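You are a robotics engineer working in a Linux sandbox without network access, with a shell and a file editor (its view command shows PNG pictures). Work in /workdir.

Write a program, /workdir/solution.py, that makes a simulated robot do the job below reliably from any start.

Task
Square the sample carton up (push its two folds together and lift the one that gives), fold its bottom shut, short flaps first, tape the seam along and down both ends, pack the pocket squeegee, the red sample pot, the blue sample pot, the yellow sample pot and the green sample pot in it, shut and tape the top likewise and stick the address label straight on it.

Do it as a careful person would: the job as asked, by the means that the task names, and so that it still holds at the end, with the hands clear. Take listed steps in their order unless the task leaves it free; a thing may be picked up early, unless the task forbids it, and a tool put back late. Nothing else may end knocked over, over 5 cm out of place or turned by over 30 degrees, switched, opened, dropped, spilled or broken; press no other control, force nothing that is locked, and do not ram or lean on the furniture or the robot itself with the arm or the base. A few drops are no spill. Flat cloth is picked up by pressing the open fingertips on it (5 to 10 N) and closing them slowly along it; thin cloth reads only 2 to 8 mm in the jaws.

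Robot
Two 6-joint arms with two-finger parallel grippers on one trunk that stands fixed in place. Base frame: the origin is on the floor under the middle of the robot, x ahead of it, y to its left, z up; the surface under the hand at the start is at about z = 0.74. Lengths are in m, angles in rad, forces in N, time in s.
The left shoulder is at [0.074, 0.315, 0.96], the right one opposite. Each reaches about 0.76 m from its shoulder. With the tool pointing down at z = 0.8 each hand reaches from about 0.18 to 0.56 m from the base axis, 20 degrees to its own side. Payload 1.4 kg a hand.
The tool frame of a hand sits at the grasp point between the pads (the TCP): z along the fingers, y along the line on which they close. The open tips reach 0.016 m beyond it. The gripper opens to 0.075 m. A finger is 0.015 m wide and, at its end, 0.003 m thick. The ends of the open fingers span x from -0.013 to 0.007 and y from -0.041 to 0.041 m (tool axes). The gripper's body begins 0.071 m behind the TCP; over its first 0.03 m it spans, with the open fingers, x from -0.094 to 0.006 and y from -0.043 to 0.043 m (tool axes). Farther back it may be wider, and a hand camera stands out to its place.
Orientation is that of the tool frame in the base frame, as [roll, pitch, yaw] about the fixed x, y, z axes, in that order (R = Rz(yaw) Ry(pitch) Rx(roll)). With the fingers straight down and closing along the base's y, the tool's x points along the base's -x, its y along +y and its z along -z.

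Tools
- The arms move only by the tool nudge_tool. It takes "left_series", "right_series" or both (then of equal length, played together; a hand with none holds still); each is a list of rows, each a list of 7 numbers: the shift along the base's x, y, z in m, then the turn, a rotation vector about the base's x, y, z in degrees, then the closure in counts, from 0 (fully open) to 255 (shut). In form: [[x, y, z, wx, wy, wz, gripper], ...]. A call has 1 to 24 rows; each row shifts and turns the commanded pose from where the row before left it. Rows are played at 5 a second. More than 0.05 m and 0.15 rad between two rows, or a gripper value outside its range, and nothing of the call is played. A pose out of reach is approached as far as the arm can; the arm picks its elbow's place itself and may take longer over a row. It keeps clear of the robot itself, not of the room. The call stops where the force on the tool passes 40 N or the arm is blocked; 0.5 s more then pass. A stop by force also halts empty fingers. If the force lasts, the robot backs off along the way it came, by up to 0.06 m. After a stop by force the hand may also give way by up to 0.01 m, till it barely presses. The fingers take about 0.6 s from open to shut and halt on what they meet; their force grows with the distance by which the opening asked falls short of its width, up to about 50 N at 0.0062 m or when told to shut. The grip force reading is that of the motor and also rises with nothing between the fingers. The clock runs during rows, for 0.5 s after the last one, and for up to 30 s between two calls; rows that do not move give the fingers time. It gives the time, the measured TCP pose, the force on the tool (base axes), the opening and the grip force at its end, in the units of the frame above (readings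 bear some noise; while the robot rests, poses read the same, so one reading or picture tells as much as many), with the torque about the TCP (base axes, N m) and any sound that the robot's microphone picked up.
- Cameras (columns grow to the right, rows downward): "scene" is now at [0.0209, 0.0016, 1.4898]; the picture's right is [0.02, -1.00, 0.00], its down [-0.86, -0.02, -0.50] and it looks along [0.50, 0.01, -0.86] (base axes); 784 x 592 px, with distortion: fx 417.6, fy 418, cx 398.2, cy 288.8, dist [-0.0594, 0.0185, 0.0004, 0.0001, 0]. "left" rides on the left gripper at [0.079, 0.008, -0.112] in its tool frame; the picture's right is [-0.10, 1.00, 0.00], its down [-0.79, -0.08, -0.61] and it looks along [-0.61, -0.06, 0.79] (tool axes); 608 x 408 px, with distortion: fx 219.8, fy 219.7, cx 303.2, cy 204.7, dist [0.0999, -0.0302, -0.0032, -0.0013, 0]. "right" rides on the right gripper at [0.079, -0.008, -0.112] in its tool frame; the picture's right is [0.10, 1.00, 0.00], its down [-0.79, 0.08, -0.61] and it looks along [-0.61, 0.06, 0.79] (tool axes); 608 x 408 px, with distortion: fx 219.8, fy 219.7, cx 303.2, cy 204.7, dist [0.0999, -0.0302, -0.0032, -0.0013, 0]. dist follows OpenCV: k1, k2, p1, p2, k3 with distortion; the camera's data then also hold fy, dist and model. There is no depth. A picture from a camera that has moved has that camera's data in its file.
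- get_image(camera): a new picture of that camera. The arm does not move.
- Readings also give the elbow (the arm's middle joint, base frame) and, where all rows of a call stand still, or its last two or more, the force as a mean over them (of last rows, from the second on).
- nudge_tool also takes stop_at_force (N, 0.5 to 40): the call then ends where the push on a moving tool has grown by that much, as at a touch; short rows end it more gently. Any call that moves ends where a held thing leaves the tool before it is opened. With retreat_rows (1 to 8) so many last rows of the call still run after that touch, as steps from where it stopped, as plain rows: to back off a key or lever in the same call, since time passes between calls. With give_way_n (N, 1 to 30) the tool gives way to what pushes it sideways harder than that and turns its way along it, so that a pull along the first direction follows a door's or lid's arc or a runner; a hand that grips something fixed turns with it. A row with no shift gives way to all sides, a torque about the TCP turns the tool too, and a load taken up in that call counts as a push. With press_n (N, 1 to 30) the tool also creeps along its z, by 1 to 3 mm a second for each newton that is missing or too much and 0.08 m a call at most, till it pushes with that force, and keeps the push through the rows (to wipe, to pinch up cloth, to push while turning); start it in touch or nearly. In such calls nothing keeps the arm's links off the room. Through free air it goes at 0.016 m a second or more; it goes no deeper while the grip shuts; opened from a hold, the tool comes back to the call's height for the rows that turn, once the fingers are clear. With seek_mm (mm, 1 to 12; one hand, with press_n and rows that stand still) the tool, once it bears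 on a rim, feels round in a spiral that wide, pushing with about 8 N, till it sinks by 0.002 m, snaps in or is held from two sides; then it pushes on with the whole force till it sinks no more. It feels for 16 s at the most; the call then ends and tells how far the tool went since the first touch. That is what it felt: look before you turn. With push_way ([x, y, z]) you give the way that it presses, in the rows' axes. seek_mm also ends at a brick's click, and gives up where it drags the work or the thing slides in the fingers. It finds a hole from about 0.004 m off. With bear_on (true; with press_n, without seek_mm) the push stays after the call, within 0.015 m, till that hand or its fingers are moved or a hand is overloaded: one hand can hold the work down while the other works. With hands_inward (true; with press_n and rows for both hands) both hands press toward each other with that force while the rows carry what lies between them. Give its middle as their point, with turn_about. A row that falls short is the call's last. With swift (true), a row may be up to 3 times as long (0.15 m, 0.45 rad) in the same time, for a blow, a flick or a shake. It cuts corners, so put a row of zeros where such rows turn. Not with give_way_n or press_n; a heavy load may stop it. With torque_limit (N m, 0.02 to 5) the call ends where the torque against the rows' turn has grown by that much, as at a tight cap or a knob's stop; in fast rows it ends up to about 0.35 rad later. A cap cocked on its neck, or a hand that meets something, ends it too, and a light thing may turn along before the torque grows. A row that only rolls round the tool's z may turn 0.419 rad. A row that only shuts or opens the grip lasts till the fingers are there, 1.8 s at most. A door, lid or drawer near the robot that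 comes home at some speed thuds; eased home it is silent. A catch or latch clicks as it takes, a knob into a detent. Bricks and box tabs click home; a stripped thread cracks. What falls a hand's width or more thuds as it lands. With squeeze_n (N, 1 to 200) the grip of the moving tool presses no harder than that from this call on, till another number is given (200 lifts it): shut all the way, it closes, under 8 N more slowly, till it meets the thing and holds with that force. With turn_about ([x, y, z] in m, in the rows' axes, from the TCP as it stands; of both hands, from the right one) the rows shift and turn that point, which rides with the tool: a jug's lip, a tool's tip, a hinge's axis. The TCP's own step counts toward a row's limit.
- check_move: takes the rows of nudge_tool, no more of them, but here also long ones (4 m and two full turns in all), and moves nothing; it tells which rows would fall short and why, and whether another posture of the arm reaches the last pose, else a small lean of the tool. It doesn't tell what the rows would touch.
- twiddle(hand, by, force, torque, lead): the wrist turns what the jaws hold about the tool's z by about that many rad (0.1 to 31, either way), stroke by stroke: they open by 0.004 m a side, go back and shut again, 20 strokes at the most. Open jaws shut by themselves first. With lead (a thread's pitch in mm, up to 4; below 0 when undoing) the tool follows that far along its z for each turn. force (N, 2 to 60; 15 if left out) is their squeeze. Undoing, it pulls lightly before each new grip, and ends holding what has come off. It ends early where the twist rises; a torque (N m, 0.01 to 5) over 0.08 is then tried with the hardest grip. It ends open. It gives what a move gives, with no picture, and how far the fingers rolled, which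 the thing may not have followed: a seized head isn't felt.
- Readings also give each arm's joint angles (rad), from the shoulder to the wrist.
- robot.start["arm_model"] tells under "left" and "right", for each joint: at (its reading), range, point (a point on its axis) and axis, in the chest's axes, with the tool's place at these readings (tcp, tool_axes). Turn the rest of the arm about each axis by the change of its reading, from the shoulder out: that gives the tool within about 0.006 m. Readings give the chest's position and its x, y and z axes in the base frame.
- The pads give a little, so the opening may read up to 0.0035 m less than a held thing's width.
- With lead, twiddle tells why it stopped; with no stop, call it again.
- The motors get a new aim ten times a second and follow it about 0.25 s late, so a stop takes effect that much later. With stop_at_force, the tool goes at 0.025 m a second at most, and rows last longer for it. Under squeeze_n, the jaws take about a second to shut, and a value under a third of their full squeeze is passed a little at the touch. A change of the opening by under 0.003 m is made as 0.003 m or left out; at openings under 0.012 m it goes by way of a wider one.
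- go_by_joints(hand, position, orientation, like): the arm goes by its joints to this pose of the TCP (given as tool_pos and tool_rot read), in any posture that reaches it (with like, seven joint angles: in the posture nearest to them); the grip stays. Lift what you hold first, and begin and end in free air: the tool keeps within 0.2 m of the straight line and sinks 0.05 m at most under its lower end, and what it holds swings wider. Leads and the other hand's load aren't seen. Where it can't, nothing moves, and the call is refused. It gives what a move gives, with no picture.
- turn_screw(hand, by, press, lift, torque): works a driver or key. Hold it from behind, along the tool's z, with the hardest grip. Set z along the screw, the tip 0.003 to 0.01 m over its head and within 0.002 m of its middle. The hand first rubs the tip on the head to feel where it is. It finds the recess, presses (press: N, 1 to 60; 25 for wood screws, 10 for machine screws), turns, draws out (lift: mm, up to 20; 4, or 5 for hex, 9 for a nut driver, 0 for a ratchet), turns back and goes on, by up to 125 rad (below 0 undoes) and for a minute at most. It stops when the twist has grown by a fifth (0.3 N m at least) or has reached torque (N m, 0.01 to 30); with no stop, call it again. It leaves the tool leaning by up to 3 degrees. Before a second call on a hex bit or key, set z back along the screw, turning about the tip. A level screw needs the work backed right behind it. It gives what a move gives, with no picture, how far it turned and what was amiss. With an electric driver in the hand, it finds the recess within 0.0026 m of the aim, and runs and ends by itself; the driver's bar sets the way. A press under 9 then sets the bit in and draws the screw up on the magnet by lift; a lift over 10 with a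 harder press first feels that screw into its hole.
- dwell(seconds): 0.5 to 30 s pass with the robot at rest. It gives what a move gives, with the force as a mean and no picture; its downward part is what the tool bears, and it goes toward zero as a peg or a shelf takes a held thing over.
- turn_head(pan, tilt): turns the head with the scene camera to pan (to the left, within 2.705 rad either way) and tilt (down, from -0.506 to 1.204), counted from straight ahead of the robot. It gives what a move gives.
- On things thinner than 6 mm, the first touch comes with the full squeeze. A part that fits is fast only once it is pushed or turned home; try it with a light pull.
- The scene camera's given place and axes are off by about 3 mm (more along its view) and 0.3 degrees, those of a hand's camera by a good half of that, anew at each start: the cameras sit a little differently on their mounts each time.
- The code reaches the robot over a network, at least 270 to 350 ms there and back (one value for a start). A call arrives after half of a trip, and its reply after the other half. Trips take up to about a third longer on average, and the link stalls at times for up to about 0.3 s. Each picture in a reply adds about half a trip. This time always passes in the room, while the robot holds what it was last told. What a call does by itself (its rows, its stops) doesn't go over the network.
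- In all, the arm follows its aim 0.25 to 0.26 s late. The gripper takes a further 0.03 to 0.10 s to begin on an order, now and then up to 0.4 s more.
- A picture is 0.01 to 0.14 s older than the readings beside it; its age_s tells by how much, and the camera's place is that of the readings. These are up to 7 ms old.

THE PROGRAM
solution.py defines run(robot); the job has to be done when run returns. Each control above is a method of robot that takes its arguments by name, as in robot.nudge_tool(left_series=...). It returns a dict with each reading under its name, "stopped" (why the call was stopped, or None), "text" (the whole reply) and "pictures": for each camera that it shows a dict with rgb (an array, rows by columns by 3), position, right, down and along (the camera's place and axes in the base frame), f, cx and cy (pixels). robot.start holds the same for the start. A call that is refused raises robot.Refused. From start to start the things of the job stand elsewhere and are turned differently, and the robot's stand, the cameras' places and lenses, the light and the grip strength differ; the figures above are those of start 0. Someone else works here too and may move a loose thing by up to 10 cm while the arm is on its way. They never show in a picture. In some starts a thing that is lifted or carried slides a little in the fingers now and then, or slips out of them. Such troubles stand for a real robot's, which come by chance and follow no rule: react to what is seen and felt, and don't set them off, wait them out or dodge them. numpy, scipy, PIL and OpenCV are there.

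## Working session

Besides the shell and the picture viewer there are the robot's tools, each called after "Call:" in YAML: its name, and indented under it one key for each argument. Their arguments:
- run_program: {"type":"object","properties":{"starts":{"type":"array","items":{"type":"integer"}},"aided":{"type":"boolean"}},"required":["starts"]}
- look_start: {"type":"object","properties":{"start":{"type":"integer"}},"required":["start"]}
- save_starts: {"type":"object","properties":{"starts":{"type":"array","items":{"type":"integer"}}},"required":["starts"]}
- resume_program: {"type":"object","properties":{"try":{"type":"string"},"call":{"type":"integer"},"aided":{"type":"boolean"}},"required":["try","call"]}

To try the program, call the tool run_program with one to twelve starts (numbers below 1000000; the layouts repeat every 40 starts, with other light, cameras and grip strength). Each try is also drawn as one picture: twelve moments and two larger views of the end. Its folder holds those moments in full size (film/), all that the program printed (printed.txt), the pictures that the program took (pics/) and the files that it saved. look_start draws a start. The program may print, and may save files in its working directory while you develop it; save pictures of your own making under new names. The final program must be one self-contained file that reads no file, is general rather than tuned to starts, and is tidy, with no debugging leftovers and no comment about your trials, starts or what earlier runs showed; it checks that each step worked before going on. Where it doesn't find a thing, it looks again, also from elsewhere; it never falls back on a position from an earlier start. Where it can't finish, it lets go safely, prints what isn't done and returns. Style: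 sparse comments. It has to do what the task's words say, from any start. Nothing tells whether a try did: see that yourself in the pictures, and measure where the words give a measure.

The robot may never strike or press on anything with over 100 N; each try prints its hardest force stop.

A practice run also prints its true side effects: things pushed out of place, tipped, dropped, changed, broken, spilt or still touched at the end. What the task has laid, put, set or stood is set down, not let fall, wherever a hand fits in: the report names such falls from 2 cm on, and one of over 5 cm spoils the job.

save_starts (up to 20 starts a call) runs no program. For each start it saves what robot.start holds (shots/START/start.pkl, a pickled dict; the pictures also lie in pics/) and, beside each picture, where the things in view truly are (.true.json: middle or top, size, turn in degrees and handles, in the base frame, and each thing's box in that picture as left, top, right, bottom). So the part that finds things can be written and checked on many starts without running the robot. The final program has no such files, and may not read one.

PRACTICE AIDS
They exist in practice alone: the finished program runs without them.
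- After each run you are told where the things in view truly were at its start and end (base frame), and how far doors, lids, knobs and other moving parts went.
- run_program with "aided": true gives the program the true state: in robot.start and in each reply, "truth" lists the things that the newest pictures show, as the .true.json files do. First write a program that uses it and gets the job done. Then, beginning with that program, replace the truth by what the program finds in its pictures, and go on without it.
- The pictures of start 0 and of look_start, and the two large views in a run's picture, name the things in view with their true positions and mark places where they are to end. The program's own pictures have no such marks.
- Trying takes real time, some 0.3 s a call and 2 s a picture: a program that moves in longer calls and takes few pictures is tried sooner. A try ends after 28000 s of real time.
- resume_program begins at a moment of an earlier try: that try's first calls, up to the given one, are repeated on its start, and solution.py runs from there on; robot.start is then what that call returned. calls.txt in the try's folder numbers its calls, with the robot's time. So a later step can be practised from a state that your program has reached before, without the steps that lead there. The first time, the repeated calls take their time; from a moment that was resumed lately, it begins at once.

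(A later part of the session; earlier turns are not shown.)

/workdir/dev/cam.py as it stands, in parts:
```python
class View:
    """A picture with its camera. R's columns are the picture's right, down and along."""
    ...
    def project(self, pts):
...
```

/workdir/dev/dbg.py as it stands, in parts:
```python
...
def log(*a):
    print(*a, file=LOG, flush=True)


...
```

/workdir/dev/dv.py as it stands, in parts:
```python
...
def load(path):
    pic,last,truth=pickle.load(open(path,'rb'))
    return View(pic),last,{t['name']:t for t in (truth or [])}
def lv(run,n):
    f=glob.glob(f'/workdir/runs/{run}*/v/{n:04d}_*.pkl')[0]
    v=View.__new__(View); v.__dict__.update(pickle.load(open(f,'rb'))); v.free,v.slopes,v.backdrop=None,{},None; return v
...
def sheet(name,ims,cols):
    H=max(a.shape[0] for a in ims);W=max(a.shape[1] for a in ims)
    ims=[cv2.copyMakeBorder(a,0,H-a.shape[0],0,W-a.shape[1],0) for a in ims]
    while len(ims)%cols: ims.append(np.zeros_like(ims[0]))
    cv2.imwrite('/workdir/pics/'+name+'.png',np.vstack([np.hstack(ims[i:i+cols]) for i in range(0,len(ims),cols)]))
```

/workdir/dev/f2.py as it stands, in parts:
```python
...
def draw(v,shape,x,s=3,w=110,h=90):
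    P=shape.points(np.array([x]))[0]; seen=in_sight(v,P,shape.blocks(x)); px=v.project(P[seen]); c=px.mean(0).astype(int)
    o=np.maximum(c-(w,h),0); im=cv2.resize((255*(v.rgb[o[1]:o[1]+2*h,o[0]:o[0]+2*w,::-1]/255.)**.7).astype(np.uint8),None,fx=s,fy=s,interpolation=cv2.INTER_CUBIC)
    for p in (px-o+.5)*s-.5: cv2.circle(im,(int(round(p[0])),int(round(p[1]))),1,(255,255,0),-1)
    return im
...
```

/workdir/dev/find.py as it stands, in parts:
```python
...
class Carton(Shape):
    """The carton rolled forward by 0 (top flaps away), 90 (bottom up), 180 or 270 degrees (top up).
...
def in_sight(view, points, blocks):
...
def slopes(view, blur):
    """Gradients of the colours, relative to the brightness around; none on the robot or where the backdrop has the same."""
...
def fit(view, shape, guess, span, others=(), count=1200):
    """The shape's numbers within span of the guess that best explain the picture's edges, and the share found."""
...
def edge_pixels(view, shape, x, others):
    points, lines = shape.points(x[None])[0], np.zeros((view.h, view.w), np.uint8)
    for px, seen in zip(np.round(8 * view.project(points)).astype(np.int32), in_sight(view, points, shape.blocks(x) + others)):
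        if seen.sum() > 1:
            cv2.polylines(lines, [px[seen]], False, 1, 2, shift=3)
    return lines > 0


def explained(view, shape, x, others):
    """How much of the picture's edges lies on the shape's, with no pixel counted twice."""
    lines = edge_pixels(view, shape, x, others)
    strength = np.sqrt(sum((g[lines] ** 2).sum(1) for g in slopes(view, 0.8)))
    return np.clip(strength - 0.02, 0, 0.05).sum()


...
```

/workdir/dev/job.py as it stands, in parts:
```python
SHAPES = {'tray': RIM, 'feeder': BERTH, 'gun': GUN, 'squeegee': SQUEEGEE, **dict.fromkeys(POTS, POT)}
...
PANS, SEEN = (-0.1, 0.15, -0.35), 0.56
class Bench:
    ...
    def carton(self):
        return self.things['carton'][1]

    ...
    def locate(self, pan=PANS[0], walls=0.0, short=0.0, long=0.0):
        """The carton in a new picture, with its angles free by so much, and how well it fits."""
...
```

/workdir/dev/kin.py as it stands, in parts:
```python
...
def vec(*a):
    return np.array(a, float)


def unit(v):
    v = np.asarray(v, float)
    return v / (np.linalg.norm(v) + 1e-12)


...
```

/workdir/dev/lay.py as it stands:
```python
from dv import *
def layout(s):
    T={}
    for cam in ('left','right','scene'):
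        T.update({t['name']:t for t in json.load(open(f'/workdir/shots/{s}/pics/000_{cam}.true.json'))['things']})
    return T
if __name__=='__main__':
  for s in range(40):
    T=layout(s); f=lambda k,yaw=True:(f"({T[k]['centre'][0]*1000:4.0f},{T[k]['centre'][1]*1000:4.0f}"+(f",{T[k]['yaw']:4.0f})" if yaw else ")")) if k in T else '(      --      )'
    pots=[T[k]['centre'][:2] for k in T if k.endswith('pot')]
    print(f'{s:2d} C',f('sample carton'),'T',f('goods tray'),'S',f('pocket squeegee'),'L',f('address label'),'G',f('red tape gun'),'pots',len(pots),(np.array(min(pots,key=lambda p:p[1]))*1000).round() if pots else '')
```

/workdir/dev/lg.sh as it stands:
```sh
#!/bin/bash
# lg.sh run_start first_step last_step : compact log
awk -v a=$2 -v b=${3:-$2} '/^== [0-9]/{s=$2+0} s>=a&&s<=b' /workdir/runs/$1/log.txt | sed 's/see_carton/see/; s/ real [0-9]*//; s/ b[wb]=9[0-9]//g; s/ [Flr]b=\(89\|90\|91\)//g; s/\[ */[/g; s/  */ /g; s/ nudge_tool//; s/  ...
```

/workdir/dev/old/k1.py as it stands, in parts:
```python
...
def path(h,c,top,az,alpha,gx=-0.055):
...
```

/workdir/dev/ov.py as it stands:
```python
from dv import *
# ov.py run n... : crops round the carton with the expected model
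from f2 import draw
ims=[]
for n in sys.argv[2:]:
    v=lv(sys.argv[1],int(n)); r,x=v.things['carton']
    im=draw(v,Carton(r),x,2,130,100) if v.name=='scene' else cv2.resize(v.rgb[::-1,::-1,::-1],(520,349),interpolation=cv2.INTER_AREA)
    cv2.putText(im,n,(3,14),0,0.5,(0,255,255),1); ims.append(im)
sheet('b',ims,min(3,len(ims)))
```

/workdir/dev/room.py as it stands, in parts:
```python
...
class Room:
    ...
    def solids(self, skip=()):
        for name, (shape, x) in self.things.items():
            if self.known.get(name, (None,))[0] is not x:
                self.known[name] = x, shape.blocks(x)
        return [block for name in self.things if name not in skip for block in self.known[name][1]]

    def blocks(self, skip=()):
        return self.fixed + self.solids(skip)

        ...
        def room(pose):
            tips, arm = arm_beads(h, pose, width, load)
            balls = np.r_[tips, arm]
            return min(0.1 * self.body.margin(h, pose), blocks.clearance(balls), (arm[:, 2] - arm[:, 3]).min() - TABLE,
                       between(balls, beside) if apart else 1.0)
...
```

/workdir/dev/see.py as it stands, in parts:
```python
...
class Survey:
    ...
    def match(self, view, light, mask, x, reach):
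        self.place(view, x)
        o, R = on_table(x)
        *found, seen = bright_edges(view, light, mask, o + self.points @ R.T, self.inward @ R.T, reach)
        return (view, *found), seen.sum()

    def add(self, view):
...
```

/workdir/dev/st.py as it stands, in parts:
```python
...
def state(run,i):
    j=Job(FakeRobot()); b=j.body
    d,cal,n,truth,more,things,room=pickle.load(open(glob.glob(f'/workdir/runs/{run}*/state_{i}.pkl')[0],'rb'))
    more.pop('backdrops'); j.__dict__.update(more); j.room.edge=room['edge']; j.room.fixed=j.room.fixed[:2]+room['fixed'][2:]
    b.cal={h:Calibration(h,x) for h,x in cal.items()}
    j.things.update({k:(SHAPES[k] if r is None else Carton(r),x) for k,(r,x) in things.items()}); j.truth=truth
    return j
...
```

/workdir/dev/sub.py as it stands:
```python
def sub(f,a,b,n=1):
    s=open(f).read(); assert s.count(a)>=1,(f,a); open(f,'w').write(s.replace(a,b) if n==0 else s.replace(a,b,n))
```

```bash
cd /workdir/runs; for r in 067_start*; do echo $r; grep " fold_far<\| crease<fold_far" $r/trace.txt | awk '{n=substr($1,2)+0; if(n>p+3)k=0; k++; p=n; if(k==3||k==7||k==11||k==16)print}' | sed 's/ nudge_tool.* t=[0-9]* | l \[[^]]*\]//; s/r \[[^]]*\]//; s/\[ */[/g; s/  */ /g; s/ w0//g' | cut -c1-110; done
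```

```text
067_start16
#243 lag [0 -1 5] 1d F [2 0 0] | lag [1 -1 -10] 1d F [3 -1 16] 
#247 lag [-2 0 -5] 1d F [8 1 3] | lag [3 1 -10] 1d F [-8 -3 14] 
#251 lag [0 1 -5] 1d F [6 0 5] | lag [3 1 -10] 1d F [-4 -1 14] 
#256 lag [1 1 -1] 0d F [0 4 5] | lag [1 0 -10] 1d F [-2 -2 15] 
#644 lag [0 0 1] 0d F [0 0 0] | lag [-2 -2 -11] 1d F [1 -1 16] 
#648 lag [-5 0 -6] 2d F [1 3 0] | lag [-1 -1 -10] 1d F [-6 -3 14] 
#652 lag [-2 2 -5] 1d F [5 2 3] | lag [-1 -1 -10] 1d F [-4 -4 15] 
#657 lag [-1 1 -1] 1d F [4 1 6] | lag [-2 -1 -11] 1d F [-4 -2 15] 
067_start2
#223 lag [-1 1 -3] 1d F [-2 0 -1] | lag [4 -14 -31] 5d F [-5 -1 12] 
#227 lag [-10 0 -13] 3d F [4 3 1] | lag [12 -2 -33] 3d F [0 -5 8] 
#231 lag [2 2 0] 1d F [4 3 4] | lag [12 -3 -33] 4d F [3 -2 7] 
#236 lag [-6 -11 34] 5d F [-3 2 20] | lag [-5 2 -28] 2d F [0 1 8] 
#278 lag [0 0 0] 0d F [0 0 0] | lag [0 -4 -19] 2d F [2 -1 12] 
#282 lag [1 5 -7] 1d F [7 -1 4] | lag [16 0 -23] 5d F [-1 0 10] 
#286 lag [9 0 13] 3d F [4 0 8] | lag [12 -5 -25] 4d F [-6 1 8] 
#836 lag [0 1 -1] 0d F [-3 1 0] | lag [-3 0 -13] 1d F [1 1 12] 
#840 lag [-4 2 -8] 2d F [5 2 1] | lag [-2 2 -13] 1d F [-9 0 11] 
#844 lag [0 4 -5] 1d F [10 -3 3] | lag [-2 2 -13] 1d F [-4 1 12] 
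#849 lag [0 -3 1] 1d F [3 -1 5] | lag [-3 2 -13] 1d F [-3 2 12] 
067_start5
#274 lag [-1 -1 -2] 0d F [-2 0 0] | lag [-7 -2 -7] 2d F [-6 0 10] 
#278 lag [-3 1 -6] 2d F [6 2 2] | lag [-2 2 -8] 1d F [-2 -2 12] 
#282 lag [0 2 -4] 1d F [5 1 5] | lag [-3 2 -8] 1d F [-4 -2 11] 
#287 lag [0 2 -2] 0d F [-1 5 4] | lag [-5 0 -8] 2d F [-8 1 11] 
067_start8
#235 lag [0 1 1] 0d F [-1 1 0] | lag [-1 -2 -10] 1d F [-2 0 13] 
#239 lag [-2 1 -6] 1d F [2 4 1] | lag [1 2 -10] 1d F [-4 -4 13] 
#243 lag [1 2 -4] 1d F [6 1 6] | lag [1 1 -10] 1d F [-2 -3 14] 
#248 lag [0 0 -1] 0d F [4 -2 4] | lag [-1 -1 -10] 0d F [2 0 15] 
#919 lag [-12 6 -16] 5d F [-1 1 0] | lag [-1 -1 -10] 0d F [1 1 15] 
#923 lag [-7 0 -10] 2d F [4 1 0] | lag [0 1 -10] 0d F [-6 -2 15] 
#927 lag [9 8 0] 2d F [12 -1 3] | lag [0 1 -10] 0d F [-6 -1 13] 
#932 lag [0 0 -1] 0d F [6 -3 5] | lag [-1 0 -10] 0d F [-3 0 16] 
```

```bash
cd /workdir/dev; python3 ov.py 067_start2 214 237 288 186 730 815 >/dev/null; cat f2.py | head -12
```

```text
from dv import *
def draw(v,shape,x,s=3,w=110,h=90):
    P=shape.points(np.array([x]))[0]; seen=in_sight(v,P,shape.blocks(x)); px=v.project(P[seen]); c=px.mean(0).astype(int)
    o=np.maximum(c-(w,h),0); im=cv2.resize((255*(v.rgb[o[1]:o[1]+2*h,o[0]:o[0]+2*w,::-1]/255.)**.7).astype(np.uint8),None,fx=s,fy=s,interpolation=cv2.INTER_CUBIC)
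    for p in (px-o+.5)*s-.5: cv2.circle(im,(int(round(p[0])),int(round(p[1]))),1,(255,255,0),-1)
    return im
if __name__=='__main__':
  ims=[]
  for run,n,roll,g,sp in (('015',83,0,(.338,-.05,-91,100,0,0,0),(.05,.05,10,20,0,0,0)),('019',110,0,(.33,-.14,-90,90,0,0,0),(.03,.03,10,8,0,0,0)),('027',123,90,(.39,-.08,-90,90,0,0,0),(.03,.03,10,8,0,0,0)),
     ('039',174,90,(.43,-.07,-50,90,90,45,45),(.03,.03,12,0,0,20,20)),('040',260,90,(.43,-.07,-50,90,90,90,90),(.03,.03,14,0,0,0,0)),('041',273,180,(.41,-.08,-90,90,0,0,0),(.03,.03,12,0,0,0,0)),('041',284,270,(.41,-.08,-90,90,0,0,0),(.03,.03,14,0,0,0,0)),('030',134,90,(.41,-.08,-90,90,80,0,0),(.03,.03,14,0,30,0,0))):
    fs=sorted(glob.glob(f'/workdir/runs/{run}*/v/*scene.pkl')); n=min((int(f[-14:-10]) for f in fs),key=lambda k:abs(k-n))
    v=lv(run,n); v.p,v.R=v.given; t0=time.time(); x,sh=fit(v,Carton(roll),g,sp)
```

View /workdir/pics/b.png

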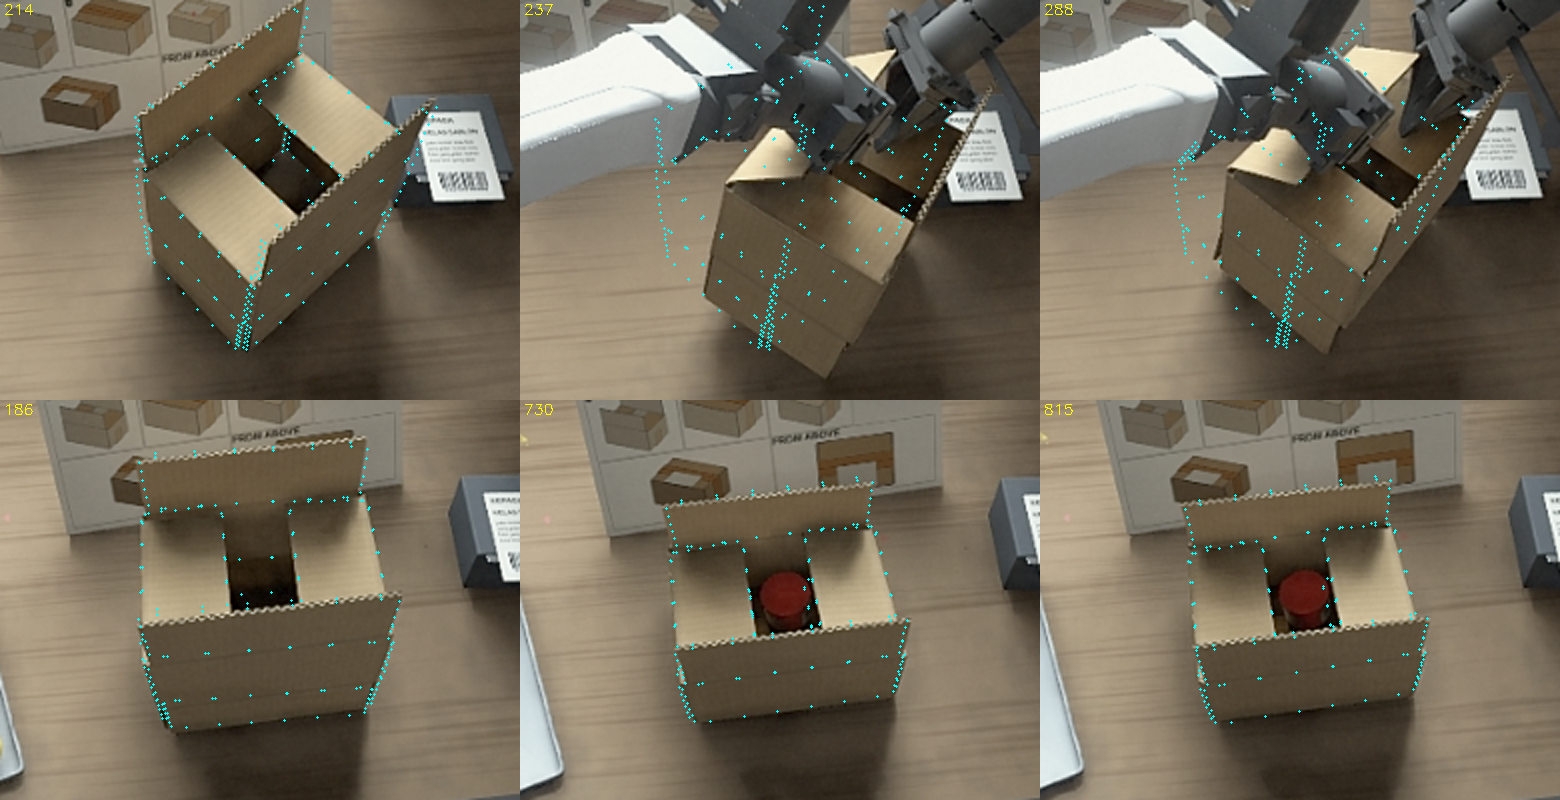

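```bash
cd /workdir/dev; cat st.py; cat > g1.py <<'E'
from st import *
def prep(run,n,i=1):
    job=state(run,i); v=lv(run,n)
    job.things.clear(); job.things.update({k:(SHAPES[k] if r is None else Carton(r),x) for k,(r,x) in v.things.items()})
    pan=min(PANS,key=lambda p:np.abs(job.backdrops[p].R-v.R).sum())
    job.look=lambda p=None:v
    return job,v,pan
if __name__=='__main__':
    import dv
    E=dv.explained
    def ex(view,shape,x,others):
        r=E(view,shape,x,others); print('   ',(x*vec(1000,1000,1,1,1,1,1,1)).round(),round(r,1),edge_pixels(view,shape,x,others).sum()); return r
    dv.explained=ex
    for n in (186,730):
        job,v,pan=prep('067_start2',n); t=time.time(); print(job.locate(pan,short=20),time.time()-t)
    s=np.sqrt(sum((g**2).sum(2) for g in slopes(v,0.8)))
    c=v.project(vec(.384,-.025,.82)).astype(int)
    cv2.imwrite('/workdir/pics/b.png',cv2.resize(np.clip(s[c[1]-80:c[1]+80,c[0]-100:c[0]+100]*2500,0,255).astype(np.uint8),None,fx=3,fy=3))
E
python3 g1.py
```

```text
from p1 import *
def state(run,i):
    j=Job(FakeRobot()); b=j.body
    d,cal,n,truth,more,things,room=pickle.load(open(glob.glob(f'/workdir/runs/{run}*/state_{i}.pkl')[0],'rb'))
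    more.pop('backdrops'); j.__dict__.update(more); j.room.edge=room['edge']; j.room.fixed=j.room.fixed[:2]+room['fixed'][2:]
    b.cal={h:Calibration(h,x) for h,x in cal.items()}
    j.things.update({k:(SHAPES[k] if r is None else Carton(r),x) for k,(r,x) in things.items()}); j.truth=truth
    return j
def why(j,h,pose,width=0.,load=NOTHING):
    balls=np.concatenate(arm_beads(h,pose,width,load)); out={'joint':.1*j.body.margin(h,pose)}
    for name,bl in [('slab',j.room.fixed[:2]),('poster',j.room.fixed[2:])]+[(k,s.blocks(x)) for k,(s,x) in j.things.items() if k!='carton']:
        if bl:
            B=Blocks(bl); c=B.clearance(balls)
            if c<.03: out[f'{name}{int(np.argmin([B.clearance(b[None]) for b in balls]))-len(balls)}']=c
    return ' '.join(f'{k}:{v*1000:.0f}' for k,v in out.items() if v<.03)Traceback (most recent call last):
  File "/workdir/dev/g1.py", line 15, in <module>
    job,v,pan=prep('067_start2',n); t=time.time(); print(job.locate(pan,short=20),time.time()-t)
              ~~~~^^^^^^^^^^^^^^^^
  File "/workdir/dev/g1.py", line 5, in prep
    pan=min(PANS,key=lambda p:np.abs(job.backdrops[p].R-v.R).sum())
  File "/workdir/dev/g1.py", line 5, in <lambda>
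    pan=min(PANS,key=lambda p:np.abs(job.backdrops[p].R-v.R).sum())
                                     ~~~~~~~~~~~~~^^^
KeyError: -0.1
```

View /workdir/pics/b.png

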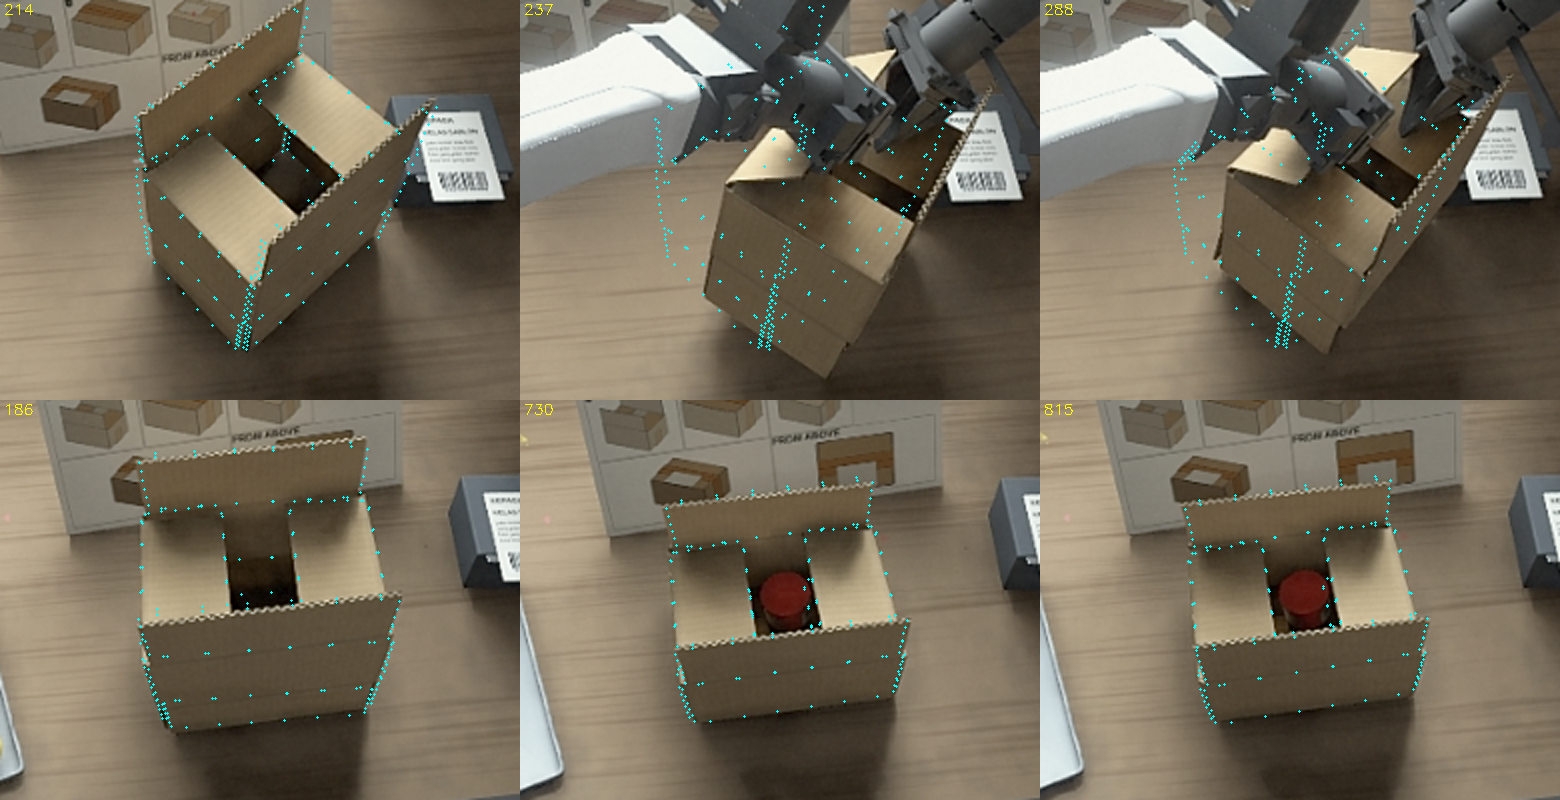

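```bash
cd /workdir/dev; python3 - <<'E'
from sub import sub
sub('st.py',"more.pop('backdrops'); j.__dict__.update(more);","""bd=more.pop('backdrops'); j.__dict__.update(more)
    for p in bd: v=View.__new__(View); v.__dict__.update(bd[p]); j.backdrops[p]=v
   """)
E
python3 g1.py && echo ok
```

```text
    [365. -38. -90.  91.   0. 101.   0.  87.] 116.2 3780
    [365. -38. -90.  91.   0. 101.   0.  87.] 117.1 3791
    [370. -40. -89.  91.   0.  14.   0.  87.] 121.7 4052
    [365. -38. -90.  91.   0.  90.   0.  85.] 116.9 3779
    [365. -38. -90.  91.   0. 102.   0.   8.] 119.3 4260
    [365. -38. -90.  91.   0.  99.   0.   8.] 118.0 4201
    [365. -36. -89.  91.   0.  11.   0.   9.] 125.3 4641
    [370. -40. -89.  91.   0.  14.   0.  83.] 120.7 4018
    [365. -38. -90.  91.   0.  91.   0.   8.] 118.2 4219
    [366. -38. -91.  91.   0.  30.   0.  87.] 120.0 4078
(array([  0.3649,  -0.0359, -88.9837,  90.6387,   0.    ,  10.7219,   0.    ,   9.3061]), 0.6731209188776054) 7.820376634597778
    [384. -24. -87.  91.   0.  97.   0.  81.] 102.7 2974
    [384. -24. -87.  91.   0.  99.   0.  80.] 104.0 2986
    [384. -22. -86.  91.   0.  13.   0.  86.] 107.4 3093
    [384. -24. -87.  91.   0.  92.   0.  83.] 104.1 2990
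    [384. -24. -87.  91.   0.  99.   0.   3.] 109.0 3291
    [384. -24. -87.  91.   0.  99.   0.  80.] 103.3 2990
    [384. -25. -87.  91.   0.  15.   0.   2.] 113.4 3467
    [385. -22. -86.  91.   0.  13.   0.  85.] 107.5 3098
    [384. -24. -87.  91.   0.  92.   0.   3.] 109.6 3291
    [384. -24. -87.  91.   0.  89.   0.  81.] 104.6 2987
(array([  0.384 ,  -0.0246, -87.2668,  90.6387,   0.    ,  14.5561,   0.    ,   2.4955]), 0.7698916345283413) 6.17435097694397
ok
```

View /workdir/pics/b.png

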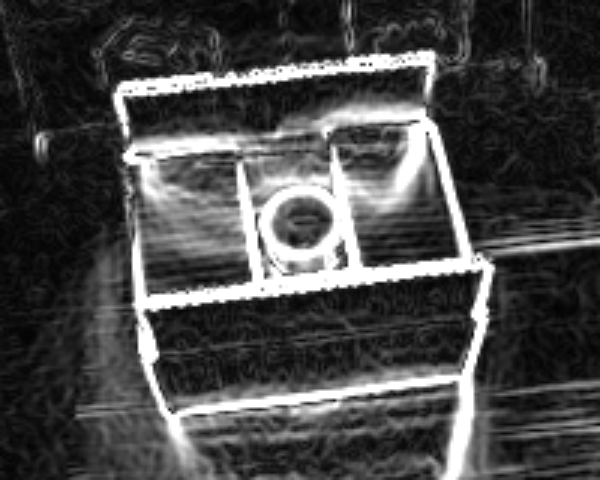

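```bash
cd /workdir/dev; ls -d ../runs/0[56]*/ | wc -l; cat > g2.py <<'E'
from g1 import *
import dv,re
from multiprocessing import Pool
def cases():
    out=[]
    for run in sorted(glob.glob('/workdir/runs/06[0-9]*'))+sorted(glob.glob('/workdir/runs/05[89]*')):
        run=os.path.basename(run); step=0; seen=set()
        if not os.path.exists(f'/workdir/runs/{run}/log.txt'): continue
        st=[int(f.split('_')[-1][:-4]) for f in glob.glob(f'/workdir/runs/{run}/state_*.pkl')]
        for l in open(f'/workdir/runs/{run}/log.txt'):
            m=re.match(r'== (\d+)',l)
            if m: step=int(m[1])
            m=re.match(r'  #(\d+) see_carton',l)
            if m and step in (1,3,4,5,6,7,12,13,14,15):
                v=lv(run,int(m[1])); r,x=v.things['carton']; key=(step,r,*(x[3:]/25).round(),round(x[2]/40))
                if key in seen or x[3]<5 or r==180 or 'backdrops' not in pickle.load(open(f'/workdir/runs/{run}/state_{max(st)}.pkl','rb'))[4]: continue
                seen.add(key); out.append((run,int(m[1]),max(st),step,l.split('|')[1].strip()))
    return out
def work(c):
    job,v,pan=prep(*c[:3]); x=job.carton; H=[]
    dv.explained=lambda view,shape,y,others:(H.append(y),0)[1]
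    free=dict(walls=16) if not job.roll else dict(short=20) if x[[4,6]].max()<20 and c[3] not in (4,14) else dict(long=16)
    job.locate(pan,**free)
    return c,pan,x,H
if __name__=='__main__':
    C=cases(); print(len(C)); cv2.setNumThreads(1)
    pickle.dump(Pool(2).map(work,C,1),open('/workdir/hyp.pkl','wb'))
E
time OMP_NUM_THREADS=1 timeout 570 python3 g2.py
```

```text
21
95
real	3m45.433s
user	6m57.281s
sys	0m6.186s
```

```bash
cd /workdir/dev; cat > g3.py <<'E'
from g1 import *
import itertools
D=pickle.load(open('/workdir/hyp.pkl','rb'))
def ridges(view,lo):
    gx,gy=slopes(view,0.8)
    xx,yy,xy=(gx*gx).sum(2),(gy*gy).sum(2),(gx*gy).sum(2)
    a,size=0.5*np.arctan2(2*xy,xx-yy),np.sqrt(xx+yy)
    thin=cv2.Canny(*((3000*size*f(a)).astype(np.int16) for f in (np.cos,np.sin)),3000*lo,3000*lo,L2gradient=True)>0
    return thin*size,np.arctan2(*(cv2.GaussianBlur(m,(0,0),1.5) for m in (2*xy,xx-yy)))
def score(view,shape,x,others,rid,thick,tol,lam,lo,hi):
    size,twice=rid; ys,xs=np.nonzero(size); P=np.c_[xs,ys]; w=np.clip((size[ys,xs]-lo)/(hi-lo),0,1); tw=twice[ys,xs]
    points=shape.points(x[None])[0]; on=np.zeros(len(P),bool); lines=np.zeros(size.shape,np.uint8)
    for px,seen in zip(view.project(points),in_sight(view,points,shape.blocks(x)+others)):
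        if seen.sum()>1:
            a,b=px[seen][[0,-1]]; L=np.linalg.norm(b-a); d=unit(b-a); q=(P-(a+b)/2)@np.array([d,[-d[1],d[0]]]).T
            on|=(abs(q[:,0])<L/2)&(abs(q[:,1])<thick)&(np.cos(tw-2*np.arctan2(d[1],d[0]))<-tol)
            cv2.line(lines,tuple((a*8).astype(int)),tuple((b*8).astype(int)),1,2,shift=3)
    return w[on].sum(),(lines*view.free).sum()/3
rows=[]
for c,pan,x,H in D:
    job,v,pan=prep(*c[:3]); v.backdrop=job.backdrops[pan]; sh=job.things['carton'][0]; oth=job.room.solids(['carton'])
    S={'old':np.array([(explained(v,sh,y,oth),0) for y in H])}
    rid=ridges(v,.02)
    for k in ((1.3,.7,.02,.06),(1.3,.7,.03,.1),(2,.85,.02,.06),(1.3,.85,.03,.07)):
        S[k]=np.array([score(v,sh,y,oth,rid,k[0],k[1],0,k[2],k[3]) for y in H])
    rows.append((c,x,np.array(H),S))
pickle.dump(rows,open('/workdir/hyp2.pkl','wb'))
E
cat > g4.py <<'E'
import pickle,numpy as np
np.set_printoptions(precision=2,suppress=True,linewidth=160)
rows=pickle.load(open('/workdir/hyp2.pkl','rb'))
for k in rows[0][3]:
  for lam in (0,.15,.3) if k!='old' else (0,):
    R=[]
    for c,x,H,S in rows:
        s=S[k][:,0]-lam*S[k][:,1]; good=(abs(H-x)[:,3:]<(12,22,26,22,26)).all(1)
        if good.any() and (~good).any(): R.append((round(s[good].max()/s[~good].max(),2),c[0][:3]+c[0][9:],c[1]))
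    R.sort(); print(k,lam,np.percentile([r[0] for r in R],(10,25,50)),' '.join(f'{a}:{b}/{c}' for a,b,c in R[:8]))
E
time OMP_NUM_THREADS=1 python3 g3.py; python3 g4.py
```

```text
old 0 [0.94 1.01 1.1 ] 0.9:0675/383 0.92:06716/318 0.92:06716/733 0.92:0672/730 0.92:0675/544 0.93:0672/186 0.94:05916/391 0.94:0672/380
(1.3, 0.7, 0.02, 0.06) 0 [0.98 1.04 1.15] 0.8799999952316284:06016/392 0.8799999952316284:06716/396 0.9100000262260437:0672/523 0.9399999976158142:0672/758 0.9599999785423279:06716/733 0.9599999785423279:0672/186 0.9599999785423279:0672/380 0.9700000286102295:0675/236
(1.3, 0.7, 0.02, 0.06) 0.15 [0.99 1.05 1.17] -660.5499877929688:05816/210 -23.420000076293945:0678/174 -9.550000190734863:0675/252 0.8399999737739563:06716/396 0.8500000238418579:06016/392 0.8799999952316284:0672/523 0.8799999952316284:0672/758 0.9700000286102295:0672/186
(1.3, 0.7, 0.02, 0.06) 0.3 [-2.92  1.02  1.19] -7.53000020980835:0678/89 -5.110000133514404:0675/166 -4.989999771118164:06716/169 -4.210000038146973:0672/134 -4.150000095367432:0672/82 -4.119999885559082:06716/117 -3.7200000286102295:0675/195 -3.509999990463257:06716/141
(1.3, 0.7, 0.03, 0.1) 0 [0.99 1.04 1.16] 0.9200000166893005:06016/392 0.9200000166893005:0672/758 0.9300000071525574:06716/396 0.949999988079071:0675/236 0.9599999785423279:06716/733 0.9599999785423279:0672/380 0.9700000286102295:0675/544 0.9800000190734863:06716/318
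(1.3, 0.7, 0.03, 0.1) 0.15 [0.98 1.06 1.2 ] -15.390000343322754:05816/210 -9.0:0678/174 -6.159999847412109:0675/252 0.8500000238418579:0672/758 0.8999999761581421:0678/820 0.9100000262260437:06016/392 0.9200000166893005:06716/396 0.9300000071525574:0675/544
(1.3, 0.7, 0.03, 0.1) 0.3 [-2.27  1.01  1.26] -31.639999389648438:05816/239 -8.229999542236328:05816/271 -5.130000114440918:0678/89 -3.549999952316284:0675/166 -3.5399999618530273:06716/169 -3.0999999046325684:0672/134 -2.7899999618530273:0672/82 -2.5999999046325684:06716/117
(2, 0.85, 0.02, 0.06) 0 [0.98 1.06 1.17] 0.8899999856948853:0672/523 0.8999999761581421:06016/392 0.9200000166893005:06716/396 0.9300000071525574:0672/380 0.9399999976158142:0672/758 0.949999988079071:0675/383 0.9599999785423279:06716/733 0.9700000286102295:06716/318
(2, 0.85, 0.02, 0.06) 0.15 [0.98 1.07 1.19] -36.4900016784668:05816/210 -12.470000267028809:0675/252 0.8700000047683716:0672/523 0.8799999952316284:06016/392 0.8899999856948853:0672/758 0.9100000262260437:06716/396 0.9300000071525574:0672/380 0.949999988079071:0675/383
(2, 0.85, 0.02, 0.06) 0.3 [-3.45  1.04  1.18] -15.390000343322754:0678/89 -9.279999732971191:0672/82 -7.039999961853027:06716/169 -5.699999809265137:0675/195 -5.579999923706055:0675/166 -5.099999904632568:0678/174 -5.03000020980835:06716/117 -4.739999771118164:0672/134
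(1.3, 0.85, 0.03, 0.07) 0 [0.99 1.05 1.16] 0.8899999856948853:06016/392 0.8899999856948853:06716/396 0.9300000071525574:0672/758 0.949999988079071:0672/523 0.9599999785423279:0672/380 0.9599999785423279:0675/236 0.9700000286102295:06716/733 0.9800000190734863:06716/318
(1.3, 0.85, 0.03, 0.07) 0.15 [0.97 1.05 1.19] -12.09000015258789:0678/174 -10.369999885559082:05816/210 -6.559999942779541:0675/252 0.8500000238418579:06716/396 0.8600000143051147:06016/392 0.8600000143051147:0672/758 0.9300000071525574:0678/820 0.9599999785423279:0672/523
(1.3, 0.85, 0.03, 0.07) 0.3 [-2.86  1.02  1.23] -36.7599983215332:05816/239 -11.350000381469727:05816/271 -5.510000228881836:0678/89 -4.110000133514404:06716/169 -4.090000152587891:0675/166 -3.5199999809265137:0672/134 -3.2899999618530273:0672/82 -2.940000057220459:06716/117
real	2m0.832s
user	1m59.217s
sys	0m1.940s
```

```bash
cd /workdir/dev; cat > g4.py <<'E'
import pickle,numpy as np,collections
rows=pickle.load(open('/workdir/hyp2.pkl','rb'))
for k,lam in (('old',0),((1.3,.85,.03,.07),0),((2,.85,.02,.06),0),((2,.85,.02,.06),.08)):
    R=collections.defaultdict(list); print(k,lam)
    for c,x,H,S in rows:
        if c[1] in(758,) or x[4]>80: continue
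        s=S[k][:,0]-lam*S[k][:,1]; good=(abs(H-x)[:,3:]<(12,22,26,22,26)).all(1)
        cat='walls' if c[3]==1 else ('long' if np.ptp(H[:,4])>0 else 'short')+str((x[4:7]>30).astype(int))
        if good.any() and (~good).any(): R[cat].append(s[good].max()/s[~good].max())
    for cat in R: print('  ',cat,len(R[cat]),' '.join(f'{v:.2f}' for v in sorted(R[cat])[:9]),f'| {np.median(R[cat]):.2f}')
E
python3 g4.py
```

```text
old 0
   long[1 1 1] 22 0.95 1.02 1.03 1.03 1.08 1.08 1.09 1.09 1.09 | 1.10
   short[0 0 0] 14 1.01 1.01 1.04 1.06 1.08 1.08 1.09 1.09 1.11 | 1.09
   short[0 1 0] 8 0.92 0.93 0.94 0.99 1.02 1.02 1.03 1.05 | 1.00
   long[0 1 0] 10 1.08 1.11 1.11 1.12 1.14 1.14 1.15 1.27 2.56 | 1.14
   long[0 1 1] 8 1.10 1.11 1.16 1.19 1.24 1.26 1.28 1.70 | 1.22
   walls 10 1.42 2.07 2.29 2.57 2.63 2.98 3.08 3.21 3.46 | 2.80
(1.3, 0.85, 0.03, 0.07) 0
   long[1 1 1] 22 1.00 1.08 1.11 1.12 1.13 1.13 1.15 1.15 1.17 | 1.18
   short[0 0 0] 14 1.00 1.01 1.04 1.05 1.07 1.11 1.13 1.16 1.17 | 1.15
   short[0 1 0] 8 0.96 0.98 1.01 1.03 1.03 1.05 1.08 1.08 | 1.03
   long[0 1 0] 10 1.10 1.12 1.16 1.18 1.22 1.24 1.25 1.43 7.78 | 1.23
   long[0 1 1] 8 1.22 1.26 1.28 1.33 1.35 1.40 1.46 2.29 | 1.34
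   walls 10 1.59 2.55 3.63 3.97 4.02 4.26 4.70 4.90 4.91 | 4.14
(2, 0.85, 0.02, 0.06) 0
   long[1 1 1] 22 1.02 1.07 1.10 1.13 1.13 1.16 1.17 1.17 1.18 | 1.21
   short[0 0 0] 14 1.02 1.05 1.06 1.08 1.12 1.12 1.13 1.14 1.16 | 1.14
   short[0 1 0] 8 0.98 1.01 1.02 1.02 1.04 1.06 1.07 1.08 | 1.03
   long[0 1 0] 10 1.11 1.11 1.17 1.17 1.18 1.19 1.19 1.33 7.38 | 1.19
   long[0 1 1] 8 1.21 1.24 1.26 1.27 1.33 1.36 1.37 2.09 | 1.30
   walls 10 1.60 2.68 3.38 3.55 4.14 4.29 4.37 5.13 5.30 | 4.21
(2, 0.85, 0.02, 0.06) 0.08
   long[1 1 1] 22 1.04 1.09 1.12 1.15 1.15 1.18 1.19 1.20 1.20 | 1.25
   short[0 0 0] 14 1.03 1.05 1.06 1.08 1.13 1.13 1.14 1.15 1.17 | 1.14
   short[0 1 0] 8 1.00 1.02 1.04 1.04 1.06 1.08 1.09 1.10 | 1.05
   long[0 1 0] 10 1.12 1.12 1.18 1.18 1.19 1.20 1.21 1.37 17.26 | 1.20
   long[0 1 1] 8 1.23 1.27 1.27 1.30 1.36 1.39 1.41 2.33 | 1.33
   walls 10 1.66 3.45 4.82 4.83 6.15 6.28 6.60 8.22 8.26 | 6.21
```

```bash
cd /workdir/dev; cat > g5.py <<'E'
from g1 import *
from f2 import draw
ims=[]
for n,x in ((699,(.413,.029,-64.3)),(711,(.451,.038,-72.3))):
    job,v,pan=prep('067_start8',n); v.backdrop=job.backdrops[pan]
    ims.append(draw(v,Carton(270),np.r_[x,job.carton[3:]],2,110,90))
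s=np.sqrt(sum((g**2).sum(2) for g in slopes(v,0.8))); c=v.project(vec(*x[:2],.82)).astype(int)
ims.append(cv2.cvtColor(cv2.resize(np.clip(s[c[1]-90:c[1]+90,c[0]-110:c[0]+110]*2500,0,255).astype(np.uint8),None,fx=2,fy=2),cv2.COLOR_GRAY2BGR))
sheet('b',ims,3)
E
python3 g5.py
```

```text
(no output)
```

View /workdir/pics/b.png

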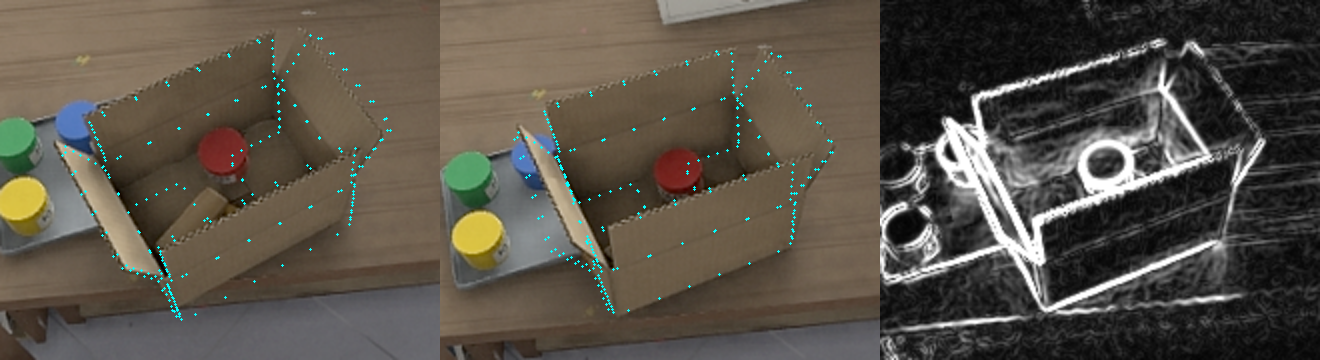

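```bash
cd /workdir/dev; cat > g5.py <<'E'
from g1 import *
from f2 import draw
ims=[]
f=lambda x:(x*vec(1000,1000,1,1,1,1,1,1)).round(1)
for n in (440,452,699,711,723,820):
    job,v,pan=prep('067_start8',n); v.backdrop=job.backdrops[pan]; x=job.carton.copy(); oth=job.room.solids(['carton'])
    if n>440: x[[5,7]]=-24
    a,s=fit(v,Carton(270),x,(.025,.025,10,0,0,0,0,0),oth)
    b,s2=fit(v,Carton(270),a,(.008,.008,3,4,3,5,3,5),oth)
    x[3]=87; c,s3=fit(v,Carton(270),x,(.025,.025,10,0,0,0,0,0),oth)
    print(n,f(job.carton)[:3],f(a)[:3],round(s,2),f(b),round(s2,2),f(c)[:3],round(s3,2))
    if n in(699,711,820): ims.append(draw(v,Carton(270),b,2,110,90))
sheet('b',ims,3)
E
python3 g5.py
```

```text
440 [433.4 -94.5 -91.1] [438. -97. -90.] 0.73 [437.5 -96.1 -92.6  87.3   2.8   0.1   0.2   2.2] 0.78 [440.8 -97.2 -92.5] 0.76
452 [438. -97. -90.] [440.6 -95.3 -91.1] 0.68 [437.9 -97.  -92.5  86.9   2.2 -23.2  -2.2 -24.9] 0.75 [440.6 -96.2 -92.9] 0.73
699 [428.6  39.5 -66.4] [441.8  43.  -62.8] 0.57 [441.4  42.8 -62.1  91.2  -4.2 -26.    3.7 -22.1] 0.61 [414.2  33.2 -69.1] 0.62
711 [428.6  39.5 -66.4] [451.2  38.1 -72.4] 0.66 [452.4  31.8 -73.2  83.    0.7 -27.8  -0.3 -15.5] 0.7 [453.1  34.4 -73. ] 0.65
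723 [428.6  39.5 -66.4] [424.8  37.2 -66.9] 0.6 [421.3  33.4 -66.2  88.3  -4.3 -33.2  -3.9 -20.5] 0.65 [420.2  35.2 -69.8] 0.61
820 [428.6  39.5 -66.4] [457.4  43.5 -63.1] 0.55 [457.8  44.4 -64.5  88.6  -3.  -21.5   1.8 -22.8] 0.56 [425.5  30.4 -67.3] 0.6
```

View /workdir/pics/b.png

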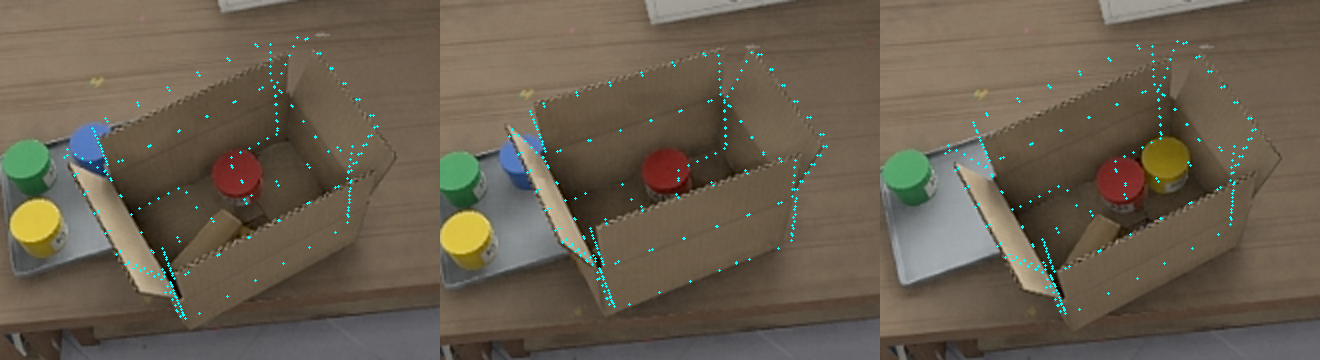

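```bash
cd /workdir/dev; W=130 ./lg.sh 067_start5 8 9 | grep -v "!!" | head -32; cat p1.py | head -40
```

```text
== 8 pack the squeegee call 581 t=1264
 #593 see [428 47 -77.6 91.3 0 -27 0 -24] 0.65 | T lt=-20 lw=87
 arranged [428 47 -77.6] need 23 stand 27 clamp 52
 grip squeegee [-55. 11. 26.] room 6
 #602 hover squeegee [668 380 127.9] err [0 3 2.9] [0.82]
 search squeegee [672 376 129.1] err [-3 1 -1.9]
 grip squeegee [-50. 7. 39.] room 7
 #616 hover squeegee [691 375 132.6] err [20 3 4.6] [0.78]
 grip squeegee [-11. 0. 7.] room 13
 #632 hover squeegee [394 256 170.4] err [-7 1 -0.6] [0.86]
 #650 see [428 47 -77.7 91.3 0 -27 0 -24] 0.65 | T lt=-20 lw=87
 put_in True {'s': '[-13 -0 758.0 0.0 191]'}
== 9 pack the red pot call 651 t=1408
 arranged [428 47 -77.7] need 23 stand 27 clamp 52
 grip red [-7. 0. 11.] room 6
 #660 hover red [616 290 0.0] err [-17 4 -0.0] [0.69]
 search red [637 289 0.0] err [-3 0 -0.0]
 grip red [-10. 0. 18.] room 7
 #674 hover red [654 290 0.0] err [13 1 -0.0] [0.96]
 ** #688 TROUBLE not found: red search<pack<attempt
 #691 see [428 46 -77.2 91.3 0 -25 0 -18] 0.71 | T lt=-20 lw=87
 ** #703 TROUBLE not found: red search<pack<attempt
 #706 see [428 46 -77.1 91.3 0 -25 0 -18] 0.71 | T lt=-20 lw=87
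 ** #718 TROUBLE not found: red search<pack<attempt
Traceback (most recent call last):
 File "solution.py", line 2480, in run
 job.attempt(step)
 ~~~~~~~~~~~^^^^^^
 File "solution.py", line 2280, in attempt
 return step()
 File "solution.py", line 2290, in <lambda>
 + [(f'pack the {name}' + ' pot' * (name in POTS), lambda name=name: self.pack(name)) for name in SLOTS]
from dv import *
from lay import layout
F4=pickle.load(open('f4.pkl','rb'))
class FakeRobot:
    Refused=Exception
    start={f'{h}_{k}':v for h in SIDE for k,v in (('tool_pos',PARK[h][0]),('tool_rot',Rotation.from_matrix(PARK[h][1]).as_euler('xyz')),('gripper_width',0.))}
def world(s):
    T=layout(s); j=Job(FakeRobot()); X_=lambda k:vec(*T[k]['centre'][:2],T[k]['yaw'])
    po,e,fl=F4[s]; q=X_('pocket squeegee'); L=X_('address label')
    j.things['squeegee']=SQUEEGEE,q; j.things['feeder']=BERTH,L
    j.things['tray']=RIM,vec(*q[:2]+.078*rot(Z,q[2]-3)[:2,1],q[2]-3)
    for c in POTS:
        if c+' sample pot' in T: j.things[c]=POT,X_(c+' sample pot')
    j.things['gun']=GUN,X_('red tape gun') if 'red tape gun' in T else vec(L[0]-.1,L[1]-.165,5); j.gun_home=j.things['gun'][1]
    c=X_('sample carton') if 'sample carton' in T else fl[0]*(1,1,57.3)
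    j.things['carton']=Carton(0),flat_carton(c/(1,1,57.3)); j.room.edge=e
    if po is None or po[1,1]-po[0,1]<.39: x=e+.41 if e>.22 else min(L[0]+.1,.6); po=np.array([[x,c[1]-.29],[x,c[1]+.13]])
    j.room.add_poster(po); j.foot=po.mean(0)
    return j
if __name__=='__main__':
  for s in map(int,sys.argv[1:]) if sys.argv[1:] else range(40):
    j=world(s); out=f'{s:2d} e{j.room.edge*1000:.0f} p{j.foot[0]*1000:.0f}'; t0=time.time()
    j.carry=j.slide=lambda spot:j.expect(spot)
    def stage(tag,need,usual):
        global out
        j.arrange(need,usual); x=j.carton
        out+=f' |{tag} {x[0]*1000:.0f},{x[1]*1000:.0f},{x[2]:.0f}:{min(need(x),j.standing_room(j.roll,x),j.clamp_pitch(j.roll,x)[0] if x[3]>45 else 1)*1000:.0f}'
    stage('sq',j.squaring_room,(.38,-.12,-95))
    j.expect((.41,-.06,-90),90,90); stage('tp',j.taping_room,TAPING)
    j.expect((.41,-.06,-90),270,90); stage('pk',j.packing_room,(.38,-.025,-76)); stage('tp',j.taping_room,TAPING)
    j.expect(short=90,long=90); j.grip_for_label=j.label_grip(j.things['feeder'][1]); stage('lb',j.labelling_room,(.41,-.06,-90))
    print(out,f'{j.grip_for_label[0]*1000:.0f}',j.grip_for_label[1:],f'{time.time()-t0:.0f}s',flush=True)
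```

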